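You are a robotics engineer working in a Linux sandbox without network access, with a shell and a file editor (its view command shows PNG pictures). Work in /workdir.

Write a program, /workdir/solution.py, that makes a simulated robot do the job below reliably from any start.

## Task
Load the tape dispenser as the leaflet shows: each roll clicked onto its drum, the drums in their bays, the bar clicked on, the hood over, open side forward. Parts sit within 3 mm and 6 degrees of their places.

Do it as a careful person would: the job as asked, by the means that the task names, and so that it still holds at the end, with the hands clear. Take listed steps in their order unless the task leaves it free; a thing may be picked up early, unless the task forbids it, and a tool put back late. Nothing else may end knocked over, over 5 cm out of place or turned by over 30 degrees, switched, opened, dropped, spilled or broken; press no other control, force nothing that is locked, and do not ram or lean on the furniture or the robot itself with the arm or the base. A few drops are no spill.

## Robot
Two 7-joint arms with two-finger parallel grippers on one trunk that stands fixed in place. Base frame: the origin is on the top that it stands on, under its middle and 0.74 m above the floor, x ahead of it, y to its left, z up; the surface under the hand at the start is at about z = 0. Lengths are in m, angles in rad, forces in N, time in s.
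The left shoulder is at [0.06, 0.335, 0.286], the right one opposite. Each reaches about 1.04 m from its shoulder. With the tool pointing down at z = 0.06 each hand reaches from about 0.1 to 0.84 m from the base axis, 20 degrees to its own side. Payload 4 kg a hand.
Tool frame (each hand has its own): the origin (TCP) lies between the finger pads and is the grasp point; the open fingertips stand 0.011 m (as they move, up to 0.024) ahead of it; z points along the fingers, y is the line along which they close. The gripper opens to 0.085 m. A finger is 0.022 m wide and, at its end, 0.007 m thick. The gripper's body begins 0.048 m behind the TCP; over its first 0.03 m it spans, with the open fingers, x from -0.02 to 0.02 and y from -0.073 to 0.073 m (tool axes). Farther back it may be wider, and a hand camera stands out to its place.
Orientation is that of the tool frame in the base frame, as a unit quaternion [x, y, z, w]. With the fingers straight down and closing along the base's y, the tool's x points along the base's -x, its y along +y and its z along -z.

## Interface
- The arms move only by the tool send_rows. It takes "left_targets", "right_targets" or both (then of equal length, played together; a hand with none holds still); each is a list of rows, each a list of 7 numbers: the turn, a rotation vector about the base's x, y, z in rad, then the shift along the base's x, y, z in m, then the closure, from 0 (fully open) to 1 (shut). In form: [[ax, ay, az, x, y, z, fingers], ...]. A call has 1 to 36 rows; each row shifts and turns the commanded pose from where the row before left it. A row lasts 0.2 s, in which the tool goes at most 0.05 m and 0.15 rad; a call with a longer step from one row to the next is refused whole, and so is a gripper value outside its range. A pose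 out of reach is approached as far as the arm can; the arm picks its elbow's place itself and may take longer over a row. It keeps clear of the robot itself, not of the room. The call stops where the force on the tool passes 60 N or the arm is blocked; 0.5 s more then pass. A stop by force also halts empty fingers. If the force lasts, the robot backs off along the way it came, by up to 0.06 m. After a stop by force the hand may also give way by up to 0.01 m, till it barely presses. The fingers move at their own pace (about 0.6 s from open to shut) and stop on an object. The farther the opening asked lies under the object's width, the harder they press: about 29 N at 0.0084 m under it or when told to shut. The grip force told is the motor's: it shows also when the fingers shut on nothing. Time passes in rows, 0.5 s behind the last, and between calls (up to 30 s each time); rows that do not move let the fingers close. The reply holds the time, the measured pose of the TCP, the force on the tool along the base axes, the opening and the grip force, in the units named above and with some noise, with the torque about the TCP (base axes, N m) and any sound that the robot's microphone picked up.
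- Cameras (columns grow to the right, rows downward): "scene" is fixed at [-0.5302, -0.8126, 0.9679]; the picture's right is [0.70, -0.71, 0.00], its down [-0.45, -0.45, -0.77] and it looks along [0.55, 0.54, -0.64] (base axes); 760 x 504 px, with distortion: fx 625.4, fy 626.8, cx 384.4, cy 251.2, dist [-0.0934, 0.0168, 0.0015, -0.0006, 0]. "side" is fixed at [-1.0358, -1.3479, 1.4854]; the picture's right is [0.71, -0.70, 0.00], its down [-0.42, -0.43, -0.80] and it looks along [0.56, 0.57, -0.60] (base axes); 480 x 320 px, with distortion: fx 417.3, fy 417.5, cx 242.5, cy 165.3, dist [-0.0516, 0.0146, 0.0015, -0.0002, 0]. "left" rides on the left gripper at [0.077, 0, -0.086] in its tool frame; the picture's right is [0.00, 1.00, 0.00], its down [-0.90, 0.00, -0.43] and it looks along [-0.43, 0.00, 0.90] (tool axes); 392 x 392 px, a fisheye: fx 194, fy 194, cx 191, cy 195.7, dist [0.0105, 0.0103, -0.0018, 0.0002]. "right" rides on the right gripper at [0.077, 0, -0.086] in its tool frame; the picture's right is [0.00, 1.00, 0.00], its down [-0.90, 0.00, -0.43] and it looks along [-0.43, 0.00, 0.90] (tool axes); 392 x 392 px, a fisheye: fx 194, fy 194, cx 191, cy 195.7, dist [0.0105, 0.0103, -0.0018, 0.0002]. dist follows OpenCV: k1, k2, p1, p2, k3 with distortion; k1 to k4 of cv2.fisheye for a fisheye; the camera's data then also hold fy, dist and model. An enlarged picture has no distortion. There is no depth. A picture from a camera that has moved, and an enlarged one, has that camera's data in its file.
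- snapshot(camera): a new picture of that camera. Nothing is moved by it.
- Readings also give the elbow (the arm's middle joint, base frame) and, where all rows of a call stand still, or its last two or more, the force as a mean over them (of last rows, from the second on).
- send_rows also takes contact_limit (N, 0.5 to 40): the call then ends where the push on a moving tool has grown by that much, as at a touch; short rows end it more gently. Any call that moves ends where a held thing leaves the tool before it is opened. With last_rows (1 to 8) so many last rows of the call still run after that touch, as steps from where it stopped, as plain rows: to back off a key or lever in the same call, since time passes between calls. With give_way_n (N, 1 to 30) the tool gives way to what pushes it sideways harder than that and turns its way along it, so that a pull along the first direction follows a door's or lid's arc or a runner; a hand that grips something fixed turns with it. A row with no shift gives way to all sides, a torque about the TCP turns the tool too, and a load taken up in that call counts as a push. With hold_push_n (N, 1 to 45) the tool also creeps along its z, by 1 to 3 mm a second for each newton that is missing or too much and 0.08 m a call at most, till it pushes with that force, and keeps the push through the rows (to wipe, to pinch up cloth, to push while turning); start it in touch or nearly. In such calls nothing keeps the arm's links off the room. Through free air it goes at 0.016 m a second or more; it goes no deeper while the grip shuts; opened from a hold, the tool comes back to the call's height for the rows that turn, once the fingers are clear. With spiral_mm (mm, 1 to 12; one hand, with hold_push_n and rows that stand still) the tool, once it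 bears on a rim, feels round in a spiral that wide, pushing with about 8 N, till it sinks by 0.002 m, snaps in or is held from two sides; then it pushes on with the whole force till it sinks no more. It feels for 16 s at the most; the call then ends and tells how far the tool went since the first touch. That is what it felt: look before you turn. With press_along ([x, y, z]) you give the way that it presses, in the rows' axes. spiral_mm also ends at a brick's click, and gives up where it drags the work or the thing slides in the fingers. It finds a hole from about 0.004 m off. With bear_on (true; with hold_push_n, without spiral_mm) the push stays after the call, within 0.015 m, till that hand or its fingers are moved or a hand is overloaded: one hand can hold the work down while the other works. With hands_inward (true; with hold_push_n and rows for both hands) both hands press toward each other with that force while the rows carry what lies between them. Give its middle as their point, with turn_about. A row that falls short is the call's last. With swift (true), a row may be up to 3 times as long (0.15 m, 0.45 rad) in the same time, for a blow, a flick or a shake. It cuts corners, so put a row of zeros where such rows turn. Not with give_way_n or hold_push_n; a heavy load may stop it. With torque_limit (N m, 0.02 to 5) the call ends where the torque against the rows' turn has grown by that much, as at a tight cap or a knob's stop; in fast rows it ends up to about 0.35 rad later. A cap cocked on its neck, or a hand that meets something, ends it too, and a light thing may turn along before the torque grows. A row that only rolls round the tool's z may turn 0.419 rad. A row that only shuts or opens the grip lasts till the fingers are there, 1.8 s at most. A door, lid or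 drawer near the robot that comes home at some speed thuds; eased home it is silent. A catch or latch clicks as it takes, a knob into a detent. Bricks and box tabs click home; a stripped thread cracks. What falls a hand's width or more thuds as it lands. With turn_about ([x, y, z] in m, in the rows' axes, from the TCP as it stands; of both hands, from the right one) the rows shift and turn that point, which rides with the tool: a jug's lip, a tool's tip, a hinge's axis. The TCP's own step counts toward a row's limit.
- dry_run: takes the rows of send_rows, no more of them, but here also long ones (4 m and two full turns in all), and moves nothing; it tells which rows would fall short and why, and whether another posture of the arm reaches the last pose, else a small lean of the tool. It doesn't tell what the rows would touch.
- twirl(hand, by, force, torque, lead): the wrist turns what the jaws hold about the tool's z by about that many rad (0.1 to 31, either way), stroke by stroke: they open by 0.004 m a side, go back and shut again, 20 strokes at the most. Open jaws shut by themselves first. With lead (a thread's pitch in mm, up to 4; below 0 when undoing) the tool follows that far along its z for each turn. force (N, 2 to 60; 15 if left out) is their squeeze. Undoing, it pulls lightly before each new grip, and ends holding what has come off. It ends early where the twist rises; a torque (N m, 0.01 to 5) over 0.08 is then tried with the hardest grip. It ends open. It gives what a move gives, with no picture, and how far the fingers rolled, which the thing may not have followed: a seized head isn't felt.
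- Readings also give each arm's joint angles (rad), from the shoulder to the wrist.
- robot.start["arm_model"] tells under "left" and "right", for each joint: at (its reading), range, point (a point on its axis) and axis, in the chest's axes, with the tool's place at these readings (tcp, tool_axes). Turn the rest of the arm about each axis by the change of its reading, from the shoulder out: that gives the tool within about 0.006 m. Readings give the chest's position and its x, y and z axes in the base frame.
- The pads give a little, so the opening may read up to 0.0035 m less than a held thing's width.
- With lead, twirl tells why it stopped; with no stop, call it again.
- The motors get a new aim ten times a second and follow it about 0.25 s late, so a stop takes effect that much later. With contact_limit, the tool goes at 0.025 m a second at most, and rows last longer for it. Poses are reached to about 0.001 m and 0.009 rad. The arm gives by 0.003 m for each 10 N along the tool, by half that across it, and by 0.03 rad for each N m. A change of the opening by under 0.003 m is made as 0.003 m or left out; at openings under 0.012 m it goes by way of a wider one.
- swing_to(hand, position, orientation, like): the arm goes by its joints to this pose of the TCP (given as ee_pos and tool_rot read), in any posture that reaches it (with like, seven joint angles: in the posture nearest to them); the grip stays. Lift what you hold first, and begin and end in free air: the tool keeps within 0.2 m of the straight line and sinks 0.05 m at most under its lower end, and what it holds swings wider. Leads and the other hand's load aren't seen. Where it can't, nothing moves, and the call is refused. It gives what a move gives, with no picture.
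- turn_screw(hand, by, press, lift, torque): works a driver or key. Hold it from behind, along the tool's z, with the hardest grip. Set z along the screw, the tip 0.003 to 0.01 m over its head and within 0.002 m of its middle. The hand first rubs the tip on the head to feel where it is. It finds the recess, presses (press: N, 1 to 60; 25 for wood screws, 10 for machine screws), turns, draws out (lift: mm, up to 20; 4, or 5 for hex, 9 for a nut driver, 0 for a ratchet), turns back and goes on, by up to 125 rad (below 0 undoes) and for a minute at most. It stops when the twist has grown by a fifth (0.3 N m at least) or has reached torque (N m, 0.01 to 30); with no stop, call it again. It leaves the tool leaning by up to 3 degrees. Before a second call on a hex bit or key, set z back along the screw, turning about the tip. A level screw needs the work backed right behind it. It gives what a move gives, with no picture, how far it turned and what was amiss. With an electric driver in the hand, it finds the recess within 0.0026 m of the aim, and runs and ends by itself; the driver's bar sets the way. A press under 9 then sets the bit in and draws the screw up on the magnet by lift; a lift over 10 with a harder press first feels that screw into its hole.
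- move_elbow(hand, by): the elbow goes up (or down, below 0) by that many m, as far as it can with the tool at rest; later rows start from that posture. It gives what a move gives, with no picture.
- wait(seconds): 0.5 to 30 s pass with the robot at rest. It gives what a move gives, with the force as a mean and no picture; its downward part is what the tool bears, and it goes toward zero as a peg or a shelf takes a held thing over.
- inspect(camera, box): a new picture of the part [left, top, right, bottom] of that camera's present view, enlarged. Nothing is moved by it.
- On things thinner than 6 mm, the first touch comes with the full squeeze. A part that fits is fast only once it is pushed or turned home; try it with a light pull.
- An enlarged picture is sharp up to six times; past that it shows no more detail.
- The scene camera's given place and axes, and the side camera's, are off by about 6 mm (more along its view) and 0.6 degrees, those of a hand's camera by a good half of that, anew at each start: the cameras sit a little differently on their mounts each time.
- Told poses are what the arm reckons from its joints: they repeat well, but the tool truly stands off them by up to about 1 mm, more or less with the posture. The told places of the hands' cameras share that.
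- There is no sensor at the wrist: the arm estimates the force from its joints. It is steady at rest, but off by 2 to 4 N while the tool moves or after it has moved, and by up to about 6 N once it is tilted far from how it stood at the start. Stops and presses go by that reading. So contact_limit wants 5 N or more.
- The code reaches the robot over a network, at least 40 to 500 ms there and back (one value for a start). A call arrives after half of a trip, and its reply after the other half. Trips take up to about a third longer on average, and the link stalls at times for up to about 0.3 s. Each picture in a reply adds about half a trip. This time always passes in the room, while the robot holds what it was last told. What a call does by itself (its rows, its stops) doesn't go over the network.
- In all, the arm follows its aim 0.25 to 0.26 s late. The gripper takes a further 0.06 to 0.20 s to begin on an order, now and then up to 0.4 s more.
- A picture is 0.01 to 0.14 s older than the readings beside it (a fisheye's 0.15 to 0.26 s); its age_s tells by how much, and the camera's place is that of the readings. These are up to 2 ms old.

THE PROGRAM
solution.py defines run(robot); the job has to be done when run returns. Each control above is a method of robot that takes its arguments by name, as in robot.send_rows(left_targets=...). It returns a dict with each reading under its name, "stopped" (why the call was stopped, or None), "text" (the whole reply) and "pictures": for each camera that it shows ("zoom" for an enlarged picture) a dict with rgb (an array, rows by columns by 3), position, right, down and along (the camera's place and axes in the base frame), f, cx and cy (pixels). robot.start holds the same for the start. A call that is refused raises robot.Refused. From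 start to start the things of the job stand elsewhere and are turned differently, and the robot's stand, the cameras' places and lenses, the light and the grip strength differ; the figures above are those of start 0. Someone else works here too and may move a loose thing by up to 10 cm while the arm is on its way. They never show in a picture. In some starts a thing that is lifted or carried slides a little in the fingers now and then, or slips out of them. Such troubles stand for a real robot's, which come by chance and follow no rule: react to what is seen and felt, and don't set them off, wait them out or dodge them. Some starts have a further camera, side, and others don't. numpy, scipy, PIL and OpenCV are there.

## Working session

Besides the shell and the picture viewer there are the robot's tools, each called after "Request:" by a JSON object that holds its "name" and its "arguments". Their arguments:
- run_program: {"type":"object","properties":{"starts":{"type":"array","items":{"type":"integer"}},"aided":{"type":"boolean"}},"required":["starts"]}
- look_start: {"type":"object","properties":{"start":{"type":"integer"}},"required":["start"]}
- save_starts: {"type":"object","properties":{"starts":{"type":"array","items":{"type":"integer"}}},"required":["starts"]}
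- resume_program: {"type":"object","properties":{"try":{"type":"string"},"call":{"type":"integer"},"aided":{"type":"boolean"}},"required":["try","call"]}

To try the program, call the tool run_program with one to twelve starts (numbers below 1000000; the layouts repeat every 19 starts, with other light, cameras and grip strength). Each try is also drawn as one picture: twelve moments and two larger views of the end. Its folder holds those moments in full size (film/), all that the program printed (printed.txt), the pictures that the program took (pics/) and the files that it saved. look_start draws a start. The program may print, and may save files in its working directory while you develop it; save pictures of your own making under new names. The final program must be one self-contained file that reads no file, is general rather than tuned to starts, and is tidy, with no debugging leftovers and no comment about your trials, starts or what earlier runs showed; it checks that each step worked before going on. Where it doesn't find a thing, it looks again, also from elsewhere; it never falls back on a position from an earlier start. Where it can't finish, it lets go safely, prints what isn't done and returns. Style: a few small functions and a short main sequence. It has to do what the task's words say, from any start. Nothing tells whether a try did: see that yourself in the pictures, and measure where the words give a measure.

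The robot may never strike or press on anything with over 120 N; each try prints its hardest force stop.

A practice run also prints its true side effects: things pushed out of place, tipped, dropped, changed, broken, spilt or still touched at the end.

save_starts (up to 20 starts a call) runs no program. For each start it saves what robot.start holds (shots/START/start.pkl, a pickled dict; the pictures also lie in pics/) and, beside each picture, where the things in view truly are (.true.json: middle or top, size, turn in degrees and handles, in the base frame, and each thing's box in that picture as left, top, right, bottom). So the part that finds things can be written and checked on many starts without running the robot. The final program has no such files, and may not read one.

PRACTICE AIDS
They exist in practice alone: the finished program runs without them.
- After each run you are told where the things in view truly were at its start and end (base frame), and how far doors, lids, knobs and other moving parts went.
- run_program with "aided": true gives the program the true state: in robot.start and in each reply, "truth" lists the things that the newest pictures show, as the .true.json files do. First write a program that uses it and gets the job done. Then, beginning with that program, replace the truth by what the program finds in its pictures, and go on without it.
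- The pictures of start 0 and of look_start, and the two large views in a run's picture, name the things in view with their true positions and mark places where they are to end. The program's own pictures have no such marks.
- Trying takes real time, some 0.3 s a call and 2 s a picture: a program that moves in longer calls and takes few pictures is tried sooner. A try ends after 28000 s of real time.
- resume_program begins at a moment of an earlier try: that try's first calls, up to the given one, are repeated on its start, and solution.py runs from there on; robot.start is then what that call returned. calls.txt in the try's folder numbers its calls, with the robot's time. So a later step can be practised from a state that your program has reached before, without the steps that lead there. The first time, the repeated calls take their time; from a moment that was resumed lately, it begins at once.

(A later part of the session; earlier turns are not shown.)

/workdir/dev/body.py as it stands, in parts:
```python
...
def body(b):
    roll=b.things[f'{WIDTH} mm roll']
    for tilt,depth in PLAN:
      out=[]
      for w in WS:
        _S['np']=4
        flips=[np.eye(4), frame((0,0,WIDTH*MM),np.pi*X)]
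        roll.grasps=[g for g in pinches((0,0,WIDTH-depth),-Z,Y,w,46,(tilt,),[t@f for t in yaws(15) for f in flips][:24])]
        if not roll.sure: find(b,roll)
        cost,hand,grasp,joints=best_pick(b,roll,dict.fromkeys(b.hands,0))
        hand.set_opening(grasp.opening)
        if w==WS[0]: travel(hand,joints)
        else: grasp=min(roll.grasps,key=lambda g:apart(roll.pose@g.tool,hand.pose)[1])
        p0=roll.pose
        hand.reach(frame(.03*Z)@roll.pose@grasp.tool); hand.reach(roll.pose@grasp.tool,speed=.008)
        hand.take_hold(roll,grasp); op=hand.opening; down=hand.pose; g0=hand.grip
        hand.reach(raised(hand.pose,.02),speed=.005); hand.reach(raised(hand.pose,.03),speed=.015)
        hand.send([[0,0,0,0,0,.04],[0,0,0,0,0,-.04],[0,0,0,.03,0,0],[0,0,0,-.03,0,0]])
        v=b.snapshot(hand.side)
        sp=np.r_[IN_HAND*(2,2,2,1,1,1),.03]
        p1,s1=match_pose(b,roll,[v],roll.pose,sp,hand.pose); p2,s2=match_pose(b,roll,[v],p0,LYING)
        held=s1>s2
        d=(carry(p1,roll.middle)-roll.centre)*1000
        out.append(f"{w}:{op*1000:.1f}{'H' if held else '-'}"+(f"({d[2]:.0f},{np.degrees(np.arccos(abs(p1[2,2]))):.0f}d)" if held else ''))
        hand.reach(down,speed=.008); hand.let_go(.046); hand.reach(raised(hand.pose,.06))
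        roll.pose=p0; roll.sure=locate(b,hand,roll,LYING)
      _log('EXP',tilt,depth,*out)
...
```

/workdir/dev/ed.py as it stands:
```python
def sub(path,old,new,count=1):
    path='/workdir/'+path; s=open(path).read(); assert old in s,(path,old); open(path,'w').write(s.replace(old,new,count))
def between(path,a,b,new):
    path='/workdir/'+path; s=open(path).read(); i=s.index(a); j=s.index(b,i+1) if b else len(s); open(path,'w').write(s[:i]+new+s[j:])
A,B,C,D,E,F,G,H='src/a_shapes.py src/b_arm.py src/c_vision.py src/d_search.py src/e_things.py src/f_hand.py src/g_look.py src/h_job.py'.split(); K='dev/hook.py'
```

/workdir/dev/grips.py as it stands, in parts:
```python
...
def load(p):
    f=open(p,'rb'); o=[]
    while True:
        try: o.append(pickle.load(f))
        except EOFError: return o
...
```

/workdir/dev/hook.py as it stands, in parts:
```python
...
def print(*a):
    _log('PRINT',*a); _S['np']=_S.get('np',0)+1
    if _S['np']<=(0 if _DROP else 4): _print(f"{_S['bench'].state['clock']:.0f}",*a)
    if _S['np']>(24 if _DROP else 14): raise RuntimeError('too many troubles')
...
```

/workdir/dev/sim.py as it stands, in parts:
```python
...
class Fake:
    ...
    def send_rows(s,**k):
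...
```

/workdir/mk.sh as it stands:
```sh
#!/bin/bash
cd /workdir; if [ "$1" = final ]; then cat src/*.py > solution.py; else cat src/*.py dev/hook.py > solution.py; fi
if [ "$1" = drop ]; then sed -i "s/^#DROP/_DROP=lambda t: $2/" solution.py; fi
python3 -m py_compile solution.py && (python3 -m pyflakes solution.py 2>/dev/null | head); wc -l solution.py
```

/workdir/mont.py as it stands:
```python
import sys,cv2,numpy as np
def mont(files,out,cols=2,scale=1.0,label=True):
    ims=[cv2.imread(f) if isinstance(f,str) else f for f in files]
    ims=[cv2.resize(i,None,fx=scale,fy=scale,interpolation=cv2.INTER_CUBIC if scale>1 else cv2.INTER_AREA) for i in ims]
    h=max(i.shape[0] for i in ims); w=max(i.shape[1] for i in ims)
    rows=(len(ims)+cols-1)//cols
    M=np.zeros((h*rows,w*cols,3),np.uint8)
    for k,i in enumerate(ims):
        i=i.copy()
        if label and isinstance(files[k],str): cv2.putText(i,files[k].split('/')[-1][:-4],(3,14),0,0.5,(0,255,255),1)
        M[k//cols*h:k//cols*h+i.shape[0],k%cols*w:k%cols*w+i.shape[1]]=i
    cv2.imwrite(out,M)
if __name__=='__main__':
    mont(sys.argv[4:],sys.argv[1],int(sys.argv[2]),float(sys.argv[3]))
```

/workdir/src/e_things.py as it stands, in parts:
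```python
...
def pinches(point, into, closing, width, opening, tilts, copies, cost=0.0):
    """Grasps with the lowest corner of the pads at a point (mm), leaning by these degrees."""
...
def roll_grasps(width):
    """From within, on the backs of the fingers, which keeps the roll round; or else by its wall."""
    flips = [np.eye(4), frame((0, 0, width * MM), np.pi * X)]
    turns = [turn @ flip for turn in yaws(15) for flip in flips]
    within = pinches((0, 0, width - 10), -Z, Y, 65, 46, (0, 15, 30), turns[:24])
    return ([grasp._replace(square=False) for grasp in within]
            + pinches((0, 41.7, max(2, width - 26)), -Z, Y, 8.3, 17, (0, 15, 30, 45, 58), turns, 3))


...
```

View /workdir/runs/040_start49/film.png

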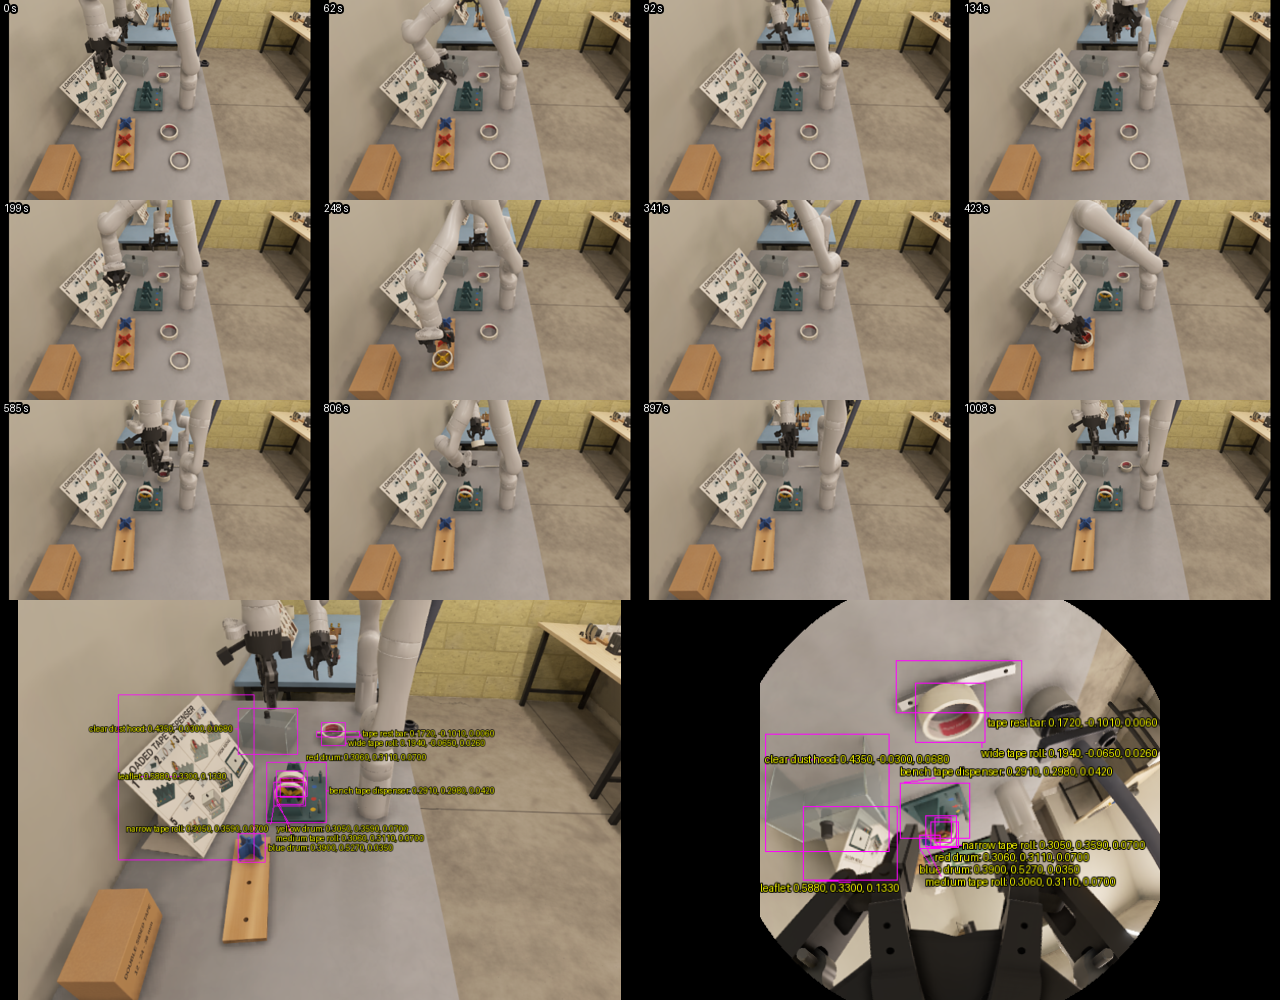

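```bash
cd /workdir; sed -i 's/^WIDTH=36.*/WIDTH=36; WS=(57,58,59,60,61,63,65,67); PLAN=((0,20),(15,20),(30,20),(30,10),(15,10),(0,10),(15,15))/' dev/body.py; python3 dev/res.py 039_start49 516.6 dev/body.py
```

```text
039_start49 call 253 at 516.6
```

Request:
{"name": "resume_program", "arguments": {"try": "039_start49", "call": 253}}

```text
start 49: the program ran to its end; ended at 1049 s after 320 calls; force stops 0; side effects: feed roll wide is still touched; picture: runs/041_start49/film.png
truly, at the start (base frame, m): bench tape dispenser middle [0.291, 0.298, 0.042], turned -88.0 degrees; yellow drum middle [0.361, 0.729, 0.023], turned -82.0 degrees; red drum middle [0.376, 0.628, 0.029], turned -82.0 degrees; blue drum middle [0.39, 0.527, 0.035], turned -82.0 degrees; clear dust hood middle [0.435, -0.03, 0.068], turned -13.0 degrees; narrow tape roll middle [0.105, 0.714, 0.006], turned -133.0 degrees; medium tape roll middle [0.158, 0.557, 0.012], turned 46.0 degrees; wide tape roll middle [0.213, 0.069, 0.018], turned 66.0 degrees; tape rest bar middle [0.172, -0.101, 0.006], turned 4.0 degrees; leaflet middle [0.588, 0.33, 0.133], turned -97.0 degrees; loading board middle [0.376, 0.628, 0.007], turned -82.0 degrees
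truly, at the end (base frame, m): bench tape dispenser middle [0.291, 0.298, 0.042], turned -88.0 degrees; yellow drum middle [0.305, 0.359, 0.07], turned -178.0 degrees; red drum middle [0.306, 0.311, 0.07], turned -178.0 degrees; blue drum middle [0.39, 0.527, 0.035], turned -82.0 degrees; clear dust hood middle [0.435, -0.03, 0.068], turned -13.0 degrees; narrow tape roll middle [0.305, 0.359, 0.07], turned -178.0 degrees; medium tape roll middle [0.306, 0.311, 0.07], turned -178.0 degrees; wide tape roll middle [0.337, -0.517, 0.207], turned 83.0 degrees; tape rest bar middle [0.172, -0.101, 0.006], turned 4.0 degrees
EXC Missing("the 36 mm roll can't be found")
troubles 4
```

```bash
cd /workdir; grep -h EXP runs/041*/log.txt; tail -3 runs/041*/log.txt | cut -c1-200
```

```text
  643.6 EXP 0 20 57:57.2H(1,2d) 58:58.5H(1,0d) 59:59.3H(2,2d) 60:60.1H(2,0d) 61:61.1H(2,0d) 63:64.0H(2,0d) 65:66.0H(2,3d) 67:68.1H(3,4d)
  766.8 EXP 15 20 57:57.7H(0,1d) 58:58.5H(1,1d) 59:59.3H(1,1d) 60:60.1H(1,2d) 61:61.9H(2,2d) 63:63.7H(3,2d) 65:66.0H(3,3d) 67:68.4H(2,3d)
<run_path>.Missing: the 36 mm roll can't be found

 1048.7 END cpu 63.629389985
```

```bash
cd /workdir; ls runs/041_start49/pics | grep -v json | tail -60 | head -30 | tr '\n' ' '; awk '$1>=750 && $1<=775' runs/041_start49/calls.txt | cut -c1-120 | head -30
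```

```text
401_zoom.png 409_right.png 413_zoom.png 420_right.png 424_zoom.png 431_right.png 436_zoom.png 443_right.png 447_zoom.png 454_right.png 458_zoom.png 466_right.png 470_zoom.png 477_right.png 481_zoom.png 489_right.png 494_zoom.png 501_right.png 505_zoom.png 512_right.png 516_zoom.png 523_right.png 528_zoom.png 535_right.png 539_zoom.png 546_right.png 551_zoom.png 552_zoom.png 554_zoom.png 557_right.png 
```

```bash
cd /workdir/runs/041_start49/pics; python3 /workdir/mont.py /tmp/m.png 4 0.8 477_right.png 489_right.png 523_right.png 535_right.png 546_right.png 551_zoom.png 552_zoom.png 557_right.png
```

```text
(no output)
```

View /tmp/m.png

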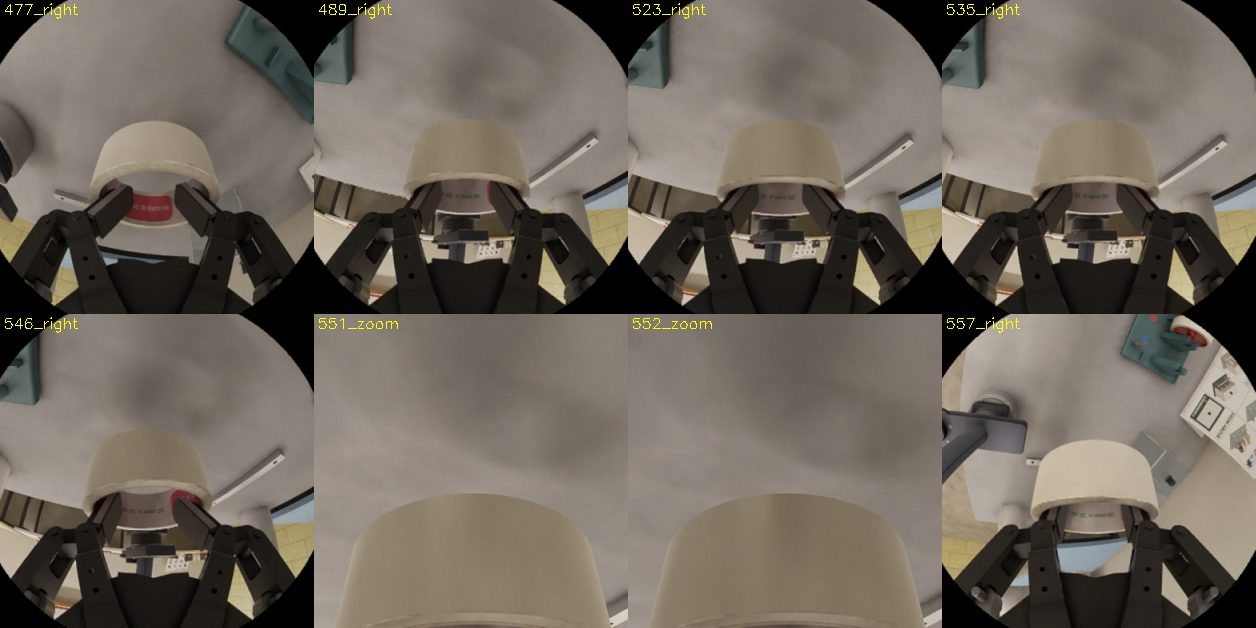

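```bash
cd /workdir/runs/041_start49; ls | grep -v '^f[0-9]'; sed -n '544,553p' calls.txt | cut -c1-250; awk '$1>=750 && $1<=790' log.txt | cut -c1-160
```

```text
calls.txt
film
film.png
log.txt
pics
printed.txt
solution.py
state.pkl
544 972.3 s snapshot
545 976.9 s swing_to
546 977.1 s snapshot
547 981.3 s swing_to
548 981.5 s snapshot
549 985.7 s swing_to
550 986.0 s snapshot
551 986.4 s snapshot
552 986.8 s snapshot
553 997.8 s swing_to
  755.2   hold off [ 0.56  0.57 -0.29] [ 1.35  0.79 -0.01  1.7   0.21  0.89  0.48]
  756.6   grip 67.00 68.4/0.0
  766.8 EXP 15 20 57:57.7H(0,1d) 58:58.5H(1,1d) 59:59.3H(1,1d) 60:60.1H(1,2d) 61:61.9H(2,2d) 63:63.7H(3,2d) 65:66.0H(3,3d) 67:68.4H(2,3d)
  766.8 travel right [ 1.03  0.72  0.    1.4  -0.29  1.47 -0.51] [0.2  0.07 0.17] 30deg
  774.8   hold off [ 0.06 -0.19 -0.77] [ 1.02  0.93 -0.02  1.48 -0.29  1.2  -0.45]
  776.2   grip 57.00 57.7/0.1
  789.1   hold off [-0.49 -0.67 -0.52] [ 1.    0.93 -0.04  1.48 -0.29  1.19 -0.45]
```

```bash
cd /workdir/runs/041_start49; awk '$1>=774 && $1<=900' log.txt | cut -c1-160 | head -24; python3 - <<'EOF'
import pickle
S=[]
with open('state.pkl','rb') as f:
    while True:
        try: S.append(pickle.load(f))
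        except EOFError: break
for s in S[1:]:
    if 830<s['clock']<875: print(round(s['clock'],1),s['hands'][1][:2])
EOF
```

```text
  774.8   hold off [ 0.06 -0.19 -0.77] [ 1.02  0.93 -0.02  1.48 -0.29  1.2  -0.45]
  776.2   grip 57.00 57.7/0.1
  789.1   hold off [-0.49 -0.67 -0.52] [ 1.    0.93 -0.04  1.48 -0.29  1.19 -0.45]
  790.5   grip 58.00 58.0/0.1
  803.8   hold off [ 0.31 -0.17 -0.14] [ 1.    0.93 -0.04  1.48 -0.29  1.2  -0.44]
  805.1   grip 59.00 59.5/0.0
  818.5   hold off [0.27 0.06 0.8 ] [ 1.    0.94 -0.04  1.47 -0.29  1.2  -0.45]
  819.8   grip 60.00 60.3/0.0
  833.5   hold off [-0.5   0.07 -0.52] [ 1.    0.93 -0.04  1.47 -0.29  1.2  -0.45]
  834.9   grip 61.00 61.1/0.0
  848.7   hold off [-0.08  0.07  0.83] [ 1.    0.94 -0.04  1.47 -0.29  1.2  -0.45]
  850.1   grip 63.00 63.7/0.2
  861.4 find 36 mm roll
  861.4 study 36 mm roll [0.2  0.07 0.02]
  861.4 judge 
  861.4  -> judge 0.24 0.24
  861.4 travel right [1.6  0.35 0.   1.86 0.4  1.11 0.1 ] [0.16 0.03 0.21] 22deg
  866.1 judge 
  866.1  -> judge 0.11 0.11
  866.1  -> study False
  866.1 travel right [1.67 0.3  0.   1.7  0.35 1.33 0.12] [0.13 0.04 0.27] 22deg
  869.0 travel left [-0.13  0.43 -0.    1.96 -0.37  1.41  1.09] [0.29 0.25 0.21] 42deg
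  873.3 travel right [ 0.24  0.45 -0.    1.93 -0.6   1.3   0.85] [ 0.29 -0.1   0.21] 42deg
  879.8 travel right [ 1.11 -0.34 -0.    1.84  0.02  1.25  2.  ] [ 0.19 -0.07  0.42] 22deg
831.8 (0.046, None)
833.5 (0.061, None)
834.9 (0.061, '36 mm roll')
836.6 (0.061, '36 mm roll')
838.0 (0.061, '36 mm roll')
839.6 (0.061, '36 mm roll')
839.6 (0.061, '36 mm roll')
842.3 (0.046, None)
843.7 (0.046, None)
845.1 (0.046, None)
845.1 (0.046, None)
847.1 (0.046, None)
848.7 (0.063, None)
850.1 (0.063, '36 mm roll')
851.9 (0.063, '36 mm roll')
853.0 (0.063, '36 mm roll')
854.6 (0.063, '36 mm roll')
854.6 (0.063, '36 mm roll')
857.3 (0.063, '36 mm roll')
858.3 (0.046, None)
860.1 (0.046, None)
861.4 (0.046, None)
861.4 (0.046, None)
861.4 (0.046, None)
866.1 (0.046, None)
866.1 (0.046, None)
869.0 (0.046, None)
869.0 (0.046, None)
873.3 (0.046, None)
873.3 (0.046, None)
```

```bash
cd /workdir; awk '$2>=853 && $2<=862' runs/041_start49/calls.txt; cat > solution.py <<'EOF'
def run(robot):
    def show(tag,r): print(tag,r['clock'],r['right_gripper_width'],r['right_finger_force'],r.get('stopped'),r['right_ft_force'])
    show('start',robot.start); print(robot.start['text'][-300:])
    for w,n in ((46,3),(40,1),(30,1),(46,1)):
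        show(w,robot.send_rows(right_targets=[[0]*6+[1-w/85]]*n))
EOF
```

```text
494 853.0 s send_rows
495 854.6 s send_rows
496 854.9 s snapshot
497 857.3 s send_rows
498 858.3 s send_rows
499 860.1 s send_rows
500 861.4 s send_rows
501 861.7 s inspect
```

Request:
{"name": "resume_program", "arguments": {"try": "041_start49", "call": 499}}

```text
start 49: the program ran to its end; ended at 865 s after 4 calls; force stops 0; side effects: feed roll wide is still touched; picture: runs/042_start49/film.png
truly, at the start (base frame, m): bench tape dispenser middle [0.291, 0.298, 0.042], turned -88.0 degrees; yellow drum middle [0.361, 0.729, 0.023], turned -82.0 degrees; red drum middle [0.376, 0.628, 0.029], turned -82.0 degrees; blue drum middle [0.39, 0.527, 0.035], turned -82.0 degrees; clear dust hood middle [0.435, -0.03, 0.068], turned -13.0 degrees; narrow tape roll middle [0.105, 0.714, 0.006], turned -133.0 degrees; medium tape roll middle [0.158, 0.557, 0.012], turned 46.0 degrees; wide tape roll middle [0.213, 0.069, 0.018], turned 66.0 degrees; tape rest bar middle [0.172, -0.101, 0.006], turned 4.0 degrees; leaflet middle [0.588, 0.33, 0.133], turned -97.0 degrees; loading board middle [0.376, 0.628, 0.007], turned -82.0 degrees
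truly, at the end (base frame, m): bench tape dispenser middle [0.291, 0.298, 0.042], turned -88.0 degrees; yellow drum middle [0.305, 0.359, 0.07], turned -178.0 degrees; red drum middle [0.306, 0.311, 0.07], turned -178.0 degrees; blue drum middle [0.39, 0.527, 0.035], turned -82.0 degrees; clear dust hood middle [0.435, -0.03, 0.068], turned -13.0 degrees; narrow tape roll middle [0.305, 0.359, 0.07], turned -178.0 degrees; medium tape roll middle [0.306, 0.311, 0.07], turned -178.0 degrees; wide tape roll middle [0.202, 0.073, 0.018], turned 72.0 degrees; tape rest bar middle [0.172, -0.101, 0.006], turned 4.0 degrees; loading board middle [0.376, 0.628, 0.007], turned -82.0 degrees
start 860.1 0.0463 0.1 None [-2.2, 1.1, 1.4]
t_finger_force: 0.1
right_joint angles: [0.998, 0.942, -0.03, 1.47, -0.295, 1.194, -0.438]
right_elbow: [0.2489, -0.0469, 0.5328]
right joints allow a turn about the tool's z of: [3.142, -4.538]
chest position: [-0.0001, 0.0001, 0.2859]
chest axes: [[1.0, 0.0, 0.0], [0.0, 1.0, 0.0], [0.0, 0.0, 1.0]]
46 861.4 0.0447 0.0 None [-2.2, 1.6, 4.4]
40 862.6 0.0387 0.0 None [-1.4, 0.8, 0.8]
30 863.8 0.0296 0.2 None [-1.4, 0.8, 0.7]
46 865.0 0.0439 0.1 None [-1.3, 0.8, 0.7]
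```

```bash
cd /workdir/runs/041_start49/pics; python3 /workdir/mont.py /tmp/m.png 2 1.6 557_right.png $(ls ../../040_start49/pics/*right.png | awk 'NR==16||NR==15||NR==14'); ls ../../040_start49/pics/*right.png | xargs -n1 basename | tr '\n' ' '
```

```text
304_right.png 316_right.png 327_right.png 339_right.png 350_right.png 362_right.png 373_right.png 386_right.png 397_right.png 411_right.png 423_right.png 435_right.png 446_right.png 458_right.png 467_right.png 469_right.png 472_right.png 518_right.png 520_right.png 
```

View /tmp/m.png

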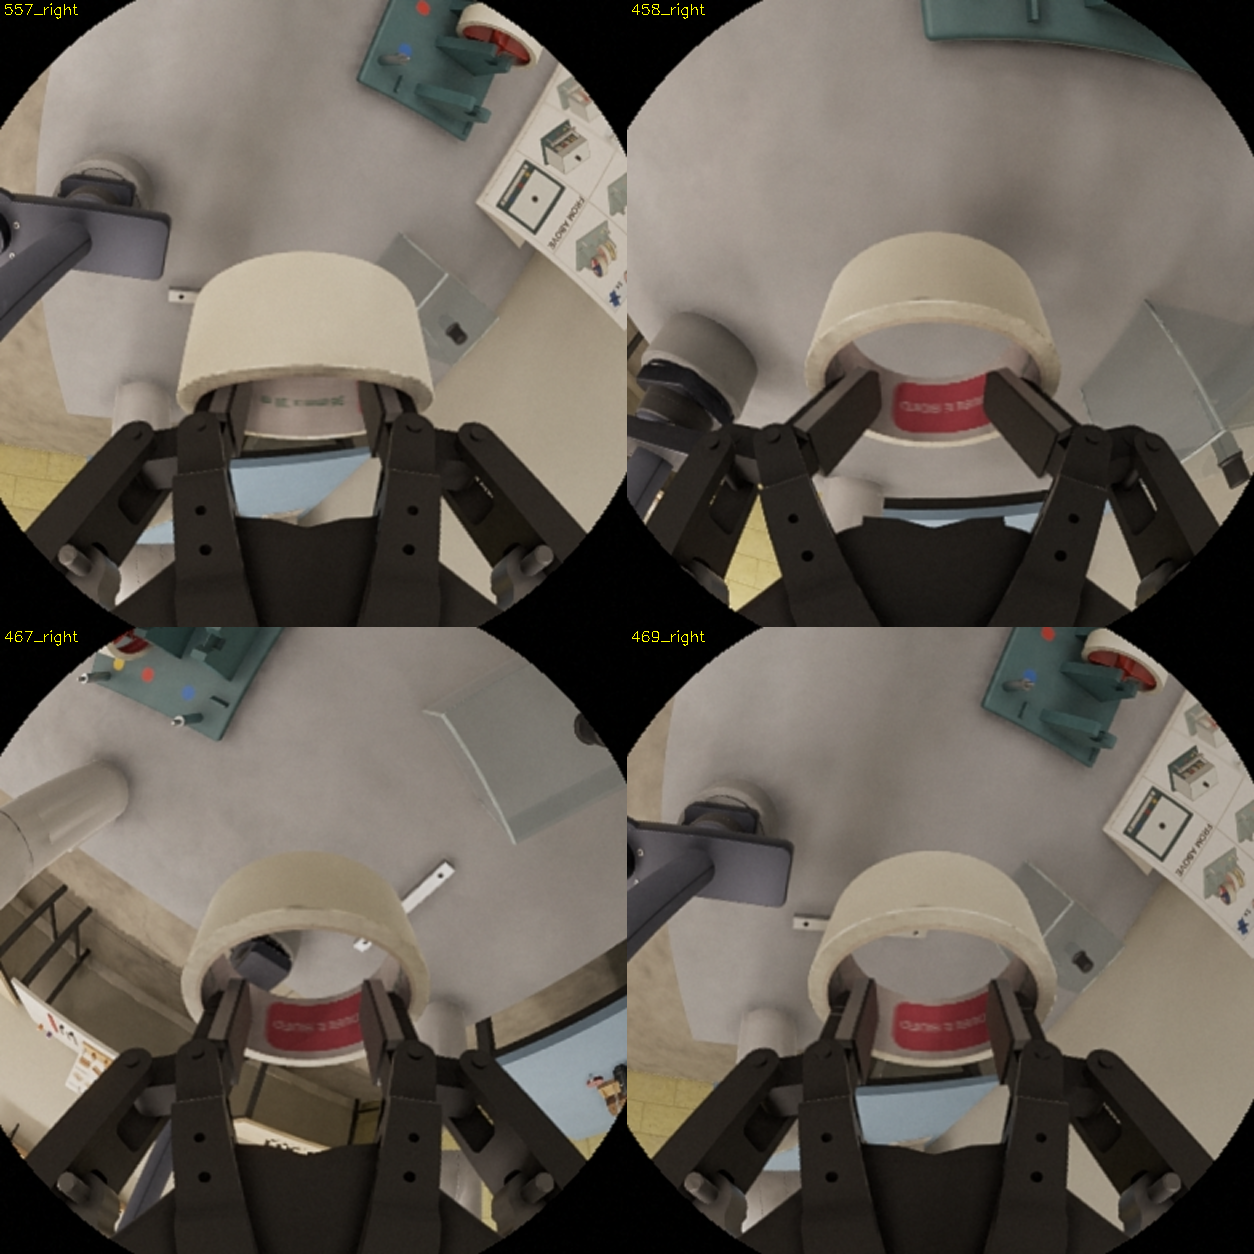

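```bash
cd /workdir; sed -i 's/^WIDTH=36.*/WIDTH=36; WS=(46,49,52,55,58,61); PLAN=((0,16),(15,16),(30,16),(0,10),(15,10),(30,10),(15,21))/; s/,w,46,/,w,36,/; s/let_go(.046)/let_go(.036)/' dev/body.py; python3 dev/res.py 039_start49 516.6 dev/body.py
```

```text
039_start49 call 253 at 516.6
```

Request:
{"name": "resume_program", "arguments": {"try": "039_start49", "call": 253}}

```text
start 49: the program ran to its end; ended at 1169 s after 471 calls; force stops 0; side effects: none; picture: runs/043_start49/film.png
truly, at the start (base frame, m): bench tape dispenser middle [0.291, 0.298, 0.042], turned -88.0 degrees; yellow drum middle [0.361, 0.729, 0.023], turned -82.0 degrees; red drum middle [0.376, 0.628, 0.029], turned -82.0 degrees; blue drum middle [0.39, 0.527, 0.035], turned -82.0 degrees; clear dust hood middle [0.435, -0.03, 0.068], turned -13.0 degrees; narrow tape roll middle [0.105, 0.714, 0.006], turned -133.0 degrees; medium tape roll middle [0.158, 0.557, 0.012], turned 46.0 degrees; wide tape roll middle [0.213, 0.069, 0.018], turned 66.0 degrees; tape rest bar middle [0.172, -0.101, 0.006], turned 4.0 degrees; leaflet middle [0.588, 0.33, 0.133], turned -97.0 degrees; loading board middle [0.376, 0.628, 0.007], turned -82.0 degrees
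truly, at the end (base frame, m): bench tape dispenser middle [0.291, 0.298, 0.042], turned -88.0 degrees; yellow drum middle [0.305, 0.359, 0.07], turned -178.0 degrees; red drum middle [0.306, 0.311, 0.07], turned -178.0 degrees; blue drum middle [0.39, 0.527, 0.035], turned -82.0 degrees; clear dust hood middle [0.435, -0.03, 0.068], turned -13.0 degrees; narrow tape roll middle [0.305, 0.359, 0.07], turned -178.0 degrees; medium tape roll middle [0.306, 0.311, 0.07], turned -178.0 degrees; wide tape roll middle [0.205, 0.084, 0.018], turned 65.0 degrees; tape rest bar middle [0.172, -0.101, 0.006], turned 4.0 degrees; loading board middle [0.376, 0.628, 0.007], turned -82.0 degrees; leaflet middle [0.588, 0.33, 0.133], turned -97.0 degrees
troubles 4
```

```bash
cd /workdir; grep -h EXP runs/043*/log.txt; tail -3 runs/043*/log.txt | cut -c1-200
```

```text
  614.5 EXP 0 16 46:46.3- 49:48.4H(-0,1d) 52:52.0H(0,1d) 55:55.6H(1,1d) 58:58.0H(1,2d) 61:61.9H(2,2d)
  707.2 EXP 15 16 46:45.5- 49:48.4H(-0,0d) 52:52.0H(-0,0d) 55:54.9H(1,0d) 58:58.0H(1,1d) 61:61.9H(2,2d)
  799.8 EXP 30 16 46:46.3- 49:48.4H(0,0d) 52:51.5H(-0,1d) 55:54.9H(0,1d) 58:58.5H(0,1d) 61:61.6H(3,0d)
  892.4 EXP 0 10 46:45.5- 49:48.4- 52:52.0H(1,1d) 55:55.6H(2,2d) 58:58.0H(1,2d) 61:61.6H(2,2d)
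  984.2 EXP 15 10 46:46.0- 49:49.1- 52:51.5H(-0,0d) 55:55.6H(1,0d) 58:58.8H(1,0d) 61:61.1H(2,1d)
 1076.5 EXP 30 10 46:46.0- 49:48.9- 52:51.5H(0,1d) 55:54.9H(1,0d) 58:58.0H(0,0d) 61:61.9H(2,0d)
 1168.2 EXP 15 21 46:46.0- 49:48.1H(-0,0d) 52:51.2H(1,0d) 55:54.1H(1,0d) 58:57.7H(1,1d) 61:61.9H(2,2d)
 1158.3   grip 61.00 61.9/0.1
 1168.2 EXP 15 21 46:46.0- 49:48.1H(-0,0d) 52:51.2H(1,0d) 55:54.1H(1,0d) 58:57.7H(1,1d) 61:61.9H(2,2d)
 1168.2 END cpu 22.860095777
```

```bash
cd /workdir; python3 - <<'EOF'
exec(open('/workdir/dev/ed.py').read())
sub(E,"pinches((0, 0, width - 10), -Z, Y, 65, 46,","pinches((0, 0, max(2, width - 12)), -Z, Y, 56, 46,")
EOF
./mk.sh; grep -B3 -A22 'pick 12 mm roll' runs/039_start53/log.txt | sed -n '5,16p' | cut -c1-170; sed -n '1,60p' src/b_arm.py
```

```text
2044 solution.py
  232.7 travel left [-0.48  0.49 -0.    1.74 -0.    0.91 -2.4 ] [0.46 0.54 0.16] 0deg
  235.9   fit#53 12 mm roll l1 share 0.88 d [ 0.21 -0.89  1.02] 0.9deg err [-0.18 -0.23 -0.11] tilt 1.0/0 yaw 0.3/-109.0 0.1s
  237.8   fit#54 12 mm roll l1 share 0.91 d [3.26 1.79 0.82] 0.1deg err [-37.92 -18.45   0.71] tilt 0.9/0 yaw 0.3/-109.0 0.1s
  240.3   hold off [0.23 0.02 0.55] [-0.48  0.72  0.    1.86 -0.01  0.54 -2.4 ]
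  261.9 PRINT the fingers missed the 12 mm roll; trying again
  265.1 find 12 mm roll
  265.1 study 12 mm roll [0.47 0.58 0.01]
  265.1 judge 
  265.1   fit#55 12 mm roll l1 share 0.06 d [-8.92 -4.49 -0.69] 2.5deg err [-71.84 -35.93   0.02] tilt 1.7/0 yaw 0.5/-109.0 0.1s
  265.1  -> judge 0.06 0.06
  265.1 travel left [-0.36  0.73  0.    1.21  0.13  1.57 -0.29] [0.48 0.53 0.2 ] 22deg
  273.4 judge 
# ---------------------------------------------------------------- the robot's body

SIDES = ("left", "right")
OPEN = 0.085
FINGER_STEP = OPEN / 255
PAD_HALF = 0.011


def tip_reach(opening):
    """How far the fingertips stand ahead of the TCP."""
    return 0.011 + np.sqrt(0.0567 ** 2 - (opening / 2 - 0.0055) ** 2) - 0.043


def box_balls(x0, x1, y0, y1, z0, z1, radius):
    """Balls (x, y, z, radius) that fill a box given in mm."""
    spans = [np.linspace(a + radius, b - radius, int(np.ceil((b - a - 2 * radius) / (1.5 * radius))) + 1)
             if b - a > 2 * radius else [(a + b) / 2] for a, b in ((x0, x1), (y0, y1), (z0, z1))]
    return np.array(list(itertools.product(*spans, [radius]))) * MM


def rod_balls(a, b, radius, count):
    """Balls along the line from a to b, or along each of many such lines."""
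    centres = a[..., None, :] + np.linspace(0, 1, count)[:, None] * (b - a)[..., None, :]
    return np.concatenate([centres, np.full((*centres.shape[:-1], 1), radius)], -1)


@lru_cache(maxsize=None)
def hand_balls(opening):
    gap, tip = opening / 2 / MM, tip_reach(opening) / MM
    finger = np.vstack([box_balls(-12, 12, gap - 0.5, gap + 8, tip - 16, tip + 0.5, 4.3),
                        box_balls(-12.5, 12.5, gap - 0.5, gap + 13.5, tip - 42, tip - 7, 7),
                        box_balls(-16, 16, gap, gap + 31, tip - 64, tip - 33, 13),
                        box_balls(-22, 22, 0, 64 + gap / 4, -98, -42, 22)])
    return np.vstack([finger, finger * (1, -1, 1, 1), box_balls(-40, 40, -40, 40, -190, -80, 40),
                      box_balls(-57, -25, -28, 28, -122, -78, 16), box_balls(30, 98, -26, 26, -116, -80, 18),
                      box_balls(30, 78, -48, 48, -168, -132, 18)])


def placed_balls(pose, balls):
    centres = carry(pose, balls[:, :3])
    return np.concatenate([centres, np.broadcast_to(balls[:, 3:], (*centres.shape[:-1], 1))], -1)


MAST = np.vstack([box_balls(-58, 58, -58, 58, -30, 110, 58), box_balls(-130, 90, -45, 45, 60, 130, 35),
                  rod_balls(np.array([0.01, 0, 0.1]), np.array([-0.21, 0, 0.95]), 0.03, 30),
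                  box_balls(-260, -120, -80, 80, 850, 980, 60)])


class Chain:
    """Kinematics of one arm, for many postures at once."""

    def __init__(self, start, side):
        model = start["arm_model"][side]
        chest = axes_frame(*np.array(start["chest axes"])[1:], start["chest position"])
        self.zero, self.limits = np.array(model["at"]), np.array(model["range"])
        self.points = carry(chest, model["point"])
        self.axes = unit(np.array(model["axis"]) @ chest[:3, :3].T)
        self.cross = np.cross(np.eye(3), self.axes[:, None])
        self.tool = chest @ axes_frame(*unit(np.array(model["tool_axes"]))[1:], model["tcp"])
        self.column = rod_balls(self.points[0] * (1, 1, 0), self.points[1] + 0.02 * Z, 0.06, 10)
```

Request:
{"name": "run_program", "arguments": {"starts": [52,54,55,56,57,58,59,60], "aided": true}}

```text
start 52: the program ran to its end; ended at 1080 s after 686 calls; force stops 0; side effects: none; picture: runs/044_start52/film.png
truly, at the start (base frame, m): bench tape dispenser middle [0.37, -0.01, 0.042], turned -86.0 degrees; yellow drum middle [0.377, 0.415, 0.023], turned -82.0 degrees; red drum middle [0.391, 0.314, 0.029], turned -82.0 degrees; blue drum middle [0.214, 0.11, 0.031], turned -118.0 degrees; clear dust hood middle [0.419, -0.241, 0.068], turned 96.0 degrees; narrow tape roll middle [0.19, 0.393, 0.006], turned -79.0 degrees; medium tape roll middle [0.014, 0.199, 0.012], turned -1.0 degrees; wide tape roll middle [0.181, -0.051, 0.018], turned 49.0 degrees; tape rest bar middle [0.267, -0.501, 0.006], turned 93.0 degrees; leaflet middle [0.603, -0.012, 0.133], turned -88.0 degrees; loading board middle [0.391, 0.314, 0.007], turned -82.0 degrees
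truly, at the end (base frame, m): bench tape dispenser middle [0.37, -0.01, 0.042], turned -86.0 degrees; yellow drum middle [0.381, 0.051, 0.07], turned 4.0 degrees; red drum middle [0.386, 0.004, 0.07], turned 4.0 degrees; blue drum middle [0.389, -0.057, 0.07], turned -176.0 degrees; clear dust hood middle [0.386, -0.009, 0.082], turned -86.0 degrees; narrow tape roll middle [0.381, 0.051, 0.07], turned 4.0 degrees; medium tape roll middle [0.386, 0.004, 0.07], turned 4.0 degrees; wide tape roll middle [0.389, -0.057, 0.07], turned 4.0 degrees; tape rest bar middle [0.3, -0.015, 0.058], turned 94.0 degrees; leaflet middle [0.603, -0.012, 0.133], turned -88.0 degrees; loading board middle [0.391, 0.315, 0.007], turned -83.0 degrees
212 the 12 mm roll slipped out; trying again
235 the 12 mm roll slipped out; trying again
258 the 12 mm roll slipped out; trying again
280 the 12 mm roll slipped out; trying again
troubles 7

start 54: the program ran to its end; ended at 618 s after 290 calls; force stops 0; side effects: feed drum narrow is still touched; feed roll narrow is still touched; picture: runs/044_start54/film.png
truly, at the start (base frame, m): bench tape dispenser middle [0.298, -0.282, 0.042], turned 28.0 degrees; yellow drum middle [0.35, 0.166, 0.023], turned -89.0 degrees; red drum middle [0.351, 0.064, 0.029], turned -89.0 degrees; blue drum middle [0.478, 0.052, 0.031], turned -55.0 degrees; clear dust hood middle [0.351, -0.492, 0.068], turned -8.0 degrees; narrow tape roll middle [0.187, 0.093, 0.006], turned -23.0 degrees; medium tape roll middle [0.181, -0.042, 0.012], turned -176.0 degrees; wide tape roll middle [0.155, -0.556, 0.018], turned 163.0 degrees; tape rest bar middle [0.32, -0.741, 0.006], turned -112.0 degrees; leaflet middle [0.594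, -0.228, 0.133], turned -86.0 degrees; loading board middle [0.351, 0.064, 0.007], turned -89.0 degrees
truly, at the end (base frame, m): bench tape dispenser middle [0.298, -0.282, 0.042], turned 28.0 degrees; yellow drum middle [0.279, -0.116, 0.318], turned -98.0 degrees; red drum middle [0.351, 0.063, 0.029], turned -90.0 degrees; blue drum middle [0.478, 0.052, 0.031], turned -55.0 degrees; clear dust hood middle [0.351, -0.492, 0.068], turned -8.0 degrees; narrow tape roll middle [0.279, -0.116, 0.318], turned 80.0 degrees; medium tape roll middle [0.181, -0.042, 0.012], turned -176.0 degrees; wide tape roll middle [0.155, -0.556, 0.018], turned 163.0 degrees; tape rest bar middle [0.32, -0.741, 0.006], turned -112.0 degrees; loading board middle [0.351, 0.063, 0.007], turned -90.0 degrees; leaflet middle [0.594, -0.228, 0.133], turned -86.0 degrees
350 the 12 mm roll can't be found; beginning the step anew
493 no free way for the left arm; trying again
493 no free way for the left arm; trying again
493 no free way for the left arm; trying again
EXC RuntimeError('too many troubles')
troubles 15

start 55: the program ran to its end; ended at 983 s after 540 calls; force stops 0; side effects: none; picture: runs/044_start55/film.png
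truly, at the start (base frame, m): bench tape dispenser middle [0.244, 0.115, 0.042], turned -93.0 degrees; yellow drum middle [0.544, 0.384, 0.019], turned 14.0 degrees; red drum middle [0.355, 0.39, 0.029], turned -90.0 degrees; blue drum middle [0.355, 0.288, 0.035], turned -90.0 degrees; clear dust hood middle [0.348, -0.125, 0.068], turned -93.0 degrees; narrow tape roll middle [0.076, 0.474, 0.006], turned 33.0 degrees; medium tape roll middle [0.207, 0.325, 0.012], turned 37.0 degrees; wide tape roll middle [0.359, -0.347, 0.018], turned -17.0 degrees; tape rest bar middle [0.16, -0.216, 0.006], turned 1.0 degrees; leaflet middle [0.548, 0.096, 0.133], turned -88.0 degrees; loading board middle [0.355, 0.39, 0.007], turned -90.0 degrees; sealed tape carton middle [0.61, 0.63, 0.055], turned -84.0 degrees
truly, at the end (base frame, m): bench tape dispenser middle [0.244, 0.115, 0.042], turned -93.0 degrees; yellow drum middle [0.262, 0.175, 0.07], turned 177.0 degrees; red drum middle [0.26, 0.127, 0.07], turned -2.0 degrees; blue drum middle [0.258, 0.067, 0.07], turned 178.0 degrees; clear dust hood middle [0.26, 0.114, 0.082], turned -93.0 degrees; narrow tape roll middle [0.262, 0.175, 0.07], turned 177.0 degrees; medium tape roll middle [0.26, 0.127, 0.07], turned 178.0 degrees; wide tape roll middle [0.258, 0.067, 0.07], turned 178.0 degrees; tape rest bar middle [0.174, 0.119, 0.058], turned 88.0 degrees; leaflet middle [0.548, 0.096, 0.133], turned -88.0 degrees; loading board middle [0.355, 0.389, 0.007], turned -90.0 degrees
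210 the yellow drum slipped out; trying again
714 the bar slipped out; trying again
777 no way to carry the bar to its place; trying again
809 the bar slipped out; trying again
troubles 4

start 56: the program ran to its end; ended at 1484 s after 673 calls; force stops 0; side effects: none; picture: runs/044_start56/film.png
truly, at the start (base frame, m): bench tape dispenser middle [0.473, -0.058, 0.042], turned -11.0 degrees; yellow drum middle [0.986, -0.062, 0.019], turned 93.0 degrees; red drum middle [0.779, -0.053, 0.029], turned -176.0 degrees; blue drum middle [0.677, -0.06, 0.035], turned -176.0 degrees; clear dust hood middle [0.217, -0.078, 0.068], turned -101.0 degrees; narrow tape roll middle [0.458, 0.138, 0.006], turned 76.0 degrees; medium tape roll middle [0.734, 0.117, 0.012], turned 17.0 degrees; wide tape roll middle [0.387, 0.27, 0.018], turned -160.0 degrees; tape rest bar middle [0.214, 0.058, 0.006], turned 177.0 degrees; leaflet middle [0.534, -0.301, 0.133], turned -176.0 degrees
truly, at the end (base frame, m): bench tape dispenser middle [0.473, -0.058, 0.042], turned -11.0 degrees; yellow drum middle [0.417, -0.032, 0.07], turned 79.0 degrees; red drum middle [0.464, -0.04, 0.07], turned 79.0 degrees; blue drum middle [0.523, -0.051, 0.07], turned 79.0 degrees; clear dust hood middle [0.476, -0.043, 0.082], turned -10.0 degrees; narrow tape roll middle [0.417, -0.032, 0.07], turned 79.0 degrees; medium tape roll middle [0.464, -0.04, 0.07], turned -101.0 degrees; wide tape roll middle [0.523, -0.051, 0.07], turned 79.0 degrees; tape rest bar middle [0.46, -0.127, 0.058], turned 169.0 degrees; leaflet middle [0.534, -0.301, 0.133], turned -176.0 degrees; loading board middle [0.782, -0.052, 0.007], turned -176.0 degrees
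370 the 12 mm roll slipped out; trying again
406 the 12 mm roll slipped out; trying again
450 the 12 mm roll slipped out; trying again
502 the 12 mm roll slipped out; trying again
troubles 11

start 57: the program ran to its end; ended at 709 s after 401 calls; force stops 0; side effects: none; picture: runs/044_start57/film.png
truly, at the start (base frame, m): bench tape dispenser middle [0.244, -0.004, 0.042], turned 168.0 degrees; yellow drum middle [0.416, 0.412, 0.023], turned -105.0 degrees; red drum middle [0.389, 0.314, 0.029], turned -105.0 degrees; blue drum middle [0.362, 0.216, 0.035], turned -105.0 degrees; clear dust hood middle [0.394, -0.315, 0.068], turned -96.0 degrees; narrow tape roll middle [0.22, 0.457, 0.006], turned -78.0 degrees; medium tape roll middle [0.194, 0.219, 0.012], turned 33.0 degrees; wide tape roll middle [0.167, -0.235, 0.018], turned -107.0 degrees; tape rest bar middle [0.168, -0.464, 0.006], turned -44.0 degrees; leaflet middle [0.603, 0.048, 0.133], turned -93.0 degrees; loading board middle [0.389, 0.314, 0.007], turned -105.0 degrees
truly, at the end (base frame, m): bench tape dispenser middle [0.244, -0.004, 0.042], turned 168.0 degrees; yellow drum middle [0.299, -0.033, 0.07], turned -103.0 degrees; red drum middle [0.252, -0.023, 0.07], turned -102.0 degrees; blue drum middle [0.193, -0.01, 0.07], turned -102.0 degrees; clear dust hood middle [0.24, -0.02, 0.082], turned 168.0 degrees; narrow tape roll middle [0.299, -0.033, 0.07], turned -103.0 degrees; medium tape roll middle [0.252, -0.023, 0.07], turned 78.0 degrees; wide tape roll middle [0.193, -0.01, 0.07], turned 78.0 degrees; tape rest bar middle [0.259, 0.064, 0.058], turned 168.0 degrees; leaflet middle [0.603, 0.048, 0.133], turned -93.0 degrees; loading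 board middle [0.389, 0.314, 0.007], turned -106.0 degrees
troubles 0

start 58: the program ran to its end; ended at 885 s after 513 calls; force stops 0; side effects: none; picture: runs/044_start58/film.png
truly, at the start (base frame, m): bench tape dispenser middle [0.3, -0.263, 0.042], turned 84.0 degrees; yellow drum middle [0.362, 0.307, 0.023], turned -91.0 degrees; red drum middle [0.43, -0.048, 0.025], turned 6.0 degrees; blue drum middle [0.326, -0.067, 0.031], turned -104.0 degrees; clear dust hood middle [0.294, -0.617, 0.068], turned 15.0 degrees; narrow tape roll middle [0.19, 0.234, 0.006], turned -79.0 degrees; medium tape roll middle [0.156, 0.079, 0.012], turned 23.0 degrees; wide tape roll middle [0.029, -0.207, 0.018], turned 100.0 degrees; tape rest bar middle [0.204, -0.45, 0.006], turned 36.0 degrees; leaflet middle [0.602, -0.129, 0.133], turned -93.0 degrees; loading board middle [0.36, 0.205, 0.007], turned -91.0 degrees
truly, at the end (base frame, m): bench tape dispenser middle [0.3, -0.263, 0.042], turned 84.0 degrees; yellow drum middle [0.278, -0.321, 0.07], turned -6.0 degrees; red drum middle [0.283, -0.273, 0.07], turned -7.0 degrees; blue drum middle [0.289, -0.214, 0.07], turned -6.0 degrees; clear dust hood middle [0.284, -0.261, 0.082], turned -96.0 degrees; narrow tape roll middle [0.278, -0.321, 0.07], turned 174.0 degrees; medium tape roll middle [0.283, -0.273, 0.07], turned -7.0 degrees; wide tape roll middle [0.289, -0.214, 0.07], turned 174.0 degrees; tape rest bar middle [0.369, -0.271, 0.058], turned 84.0 degrees; leaflet middle [0.602, -0.129, 0.133], turned -93.0 degrees; loading board middle [0.361, 0.205, 0.007], turned -91.0 degrees
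588 the 36 mm roll slipped out; trying again
troubles 1

start 59: the program ran to its end; ended at 927 s after 482 calls; force stops 0; side effects: none; picture: runs/044_start59/film.png
truly, at the start (base frame, m): bench tape dispenser middle [0.219, 0.279, 0.042], turned 94.0 degrees; yellow drum middle [0.494, 0.554, 0.019], turned -147.0 degrees; red drum middle [0.252, 0.596, 0.025], turned 95.0 degrees; blue drum middle [0.355, 0.488, 0.035], turned -90.0 degrees; clear dust hood middle [0.378, 0.025, 0.068], turned -79.0 degrees; narrow tape roll middle [0.134, 0.745, 0.006], turned -12.0 degrees; medium tape roll middle [0.15, 0.551, 0.012], turned -4.0 degrees; wide tape roll middle [0.164, 0.054, 0.018], turned 166.0 degrees; tape rest bar middle [0.163, -0.072, 0.006], turned -161.0 degrees; loading board middle [0.355, 0.59, 0.007], turned -90.0 degrees; sealed tape carton middle [0.61, 0.83, 0.055], turned -84.0 degrees; leaflet middle [0.562, 0.256, 0.133], turned -90.0 degrees
truly, at the end (base frame, m): bench tape dispenser middle [0.219, 0.279, 0.042], turned 94.0 degrees; yellow drum middle [0.207, 0.218, 0.07], turned -176.0 degrees; red drum middle [0.203, 0.266, 0.07], turned 4.0 degrees; blue drum middle [0.199, 0.326, 0.07], turned -176.0 degrees; clear dust hood middle [0.203, 0.278, 0.082], turned 94.0 degrees; narrow tape roll middle [0.207, 0.218, 0.07], turned -176.0 degrees; medium tape roll middle [0.203, 0.266, 0.07], turned -176.0 degrees; wide tape roll middle [0.199, 0.326, 0.07], turned 4.0 degrees; tape rest bar middle [0.288, 0.284, 0.058], turned 94.0 degrees; leaflet middle [0.562, 0.256, 0.133], turned -90.0 degrees; loading board middle [0.356, 0.591, 0.007], turned -90.0 degrees
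troubles 0

start 60: the program ran to its end; ended at 992 s after 456 calls; force stops 0; side effects: none; picture: runs/044_start60/film.png
truly, at the start (base frame, m): bench tape dispenser middle [0.246, -0.205, 0.042], turned -79.0 degrees; yellow drum middle [0.355, 0.239, 0.023], turned -82.0 degrees; red drum middle [0.37, 0.138, 0.029], turned -82.0 degrees; blue drum middle [0.427, -0.085, 0.031], turned 48.0 degrees; clear dust hood middle [0.392, -0.478, 0.068], turned -117.0 degrees; narrow tape roll middle [0.221, 0.224, 0.006], turned -69.0 degrees; medium tape roll middle [0.152, 0.004, 0.012], turned 93.0 degrees; wide tape roll middle [0.133, -0.471, 0.018], turned -164.0 degrees; tape rest bar middle [0.143, -0.625, 0.006], turned 22.0 degrees; leaflet middle [0.608, -0.203, 0.133], turned -88.0 degrees; loading board middle [0.37, 0.138, 0.007], turned -82.0 degrees; sealed tape carton middle [0.61, 0.33, 0.055], turned -84.0 degrees
truly, at the end (base frame, m): bench tape dispenser middle [0.246, -0.205, 0.042], turned -79.0 degrees; yellow drum middle [0.25, -0.144, 0.07], turned 11.0 degrees; red drum middle [0.259, -0.19, 0.07], turned 11.0 degrees; blue drum middle [0.27, -0.249, 0.07], turned -170.0 degrees; clear dust hood middle [0.261, -0.202, 0.082], turned -79.0 degrees; narrow tape roll middle [0.25, -0.144, 0.07], turned 11.0 degrees; medium tape roll middle [0.259, -0.19, 0.07], turned -169.0 degrees; wide tape roll middle [0.27, -0.249, 0.07], turned 10.0 degrees; tape rest bar middle [0.177, -0.219, 0.058], turned -79.0 degrees; leaflet middle [0.608, -0.203, 0.133], turned -88.0 degrees; loading board middle [0.37, 0.139, 0.007], turned -82.0 degrees
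225 the 12 mm roll isn't where it was; trying again
troubles 1
```

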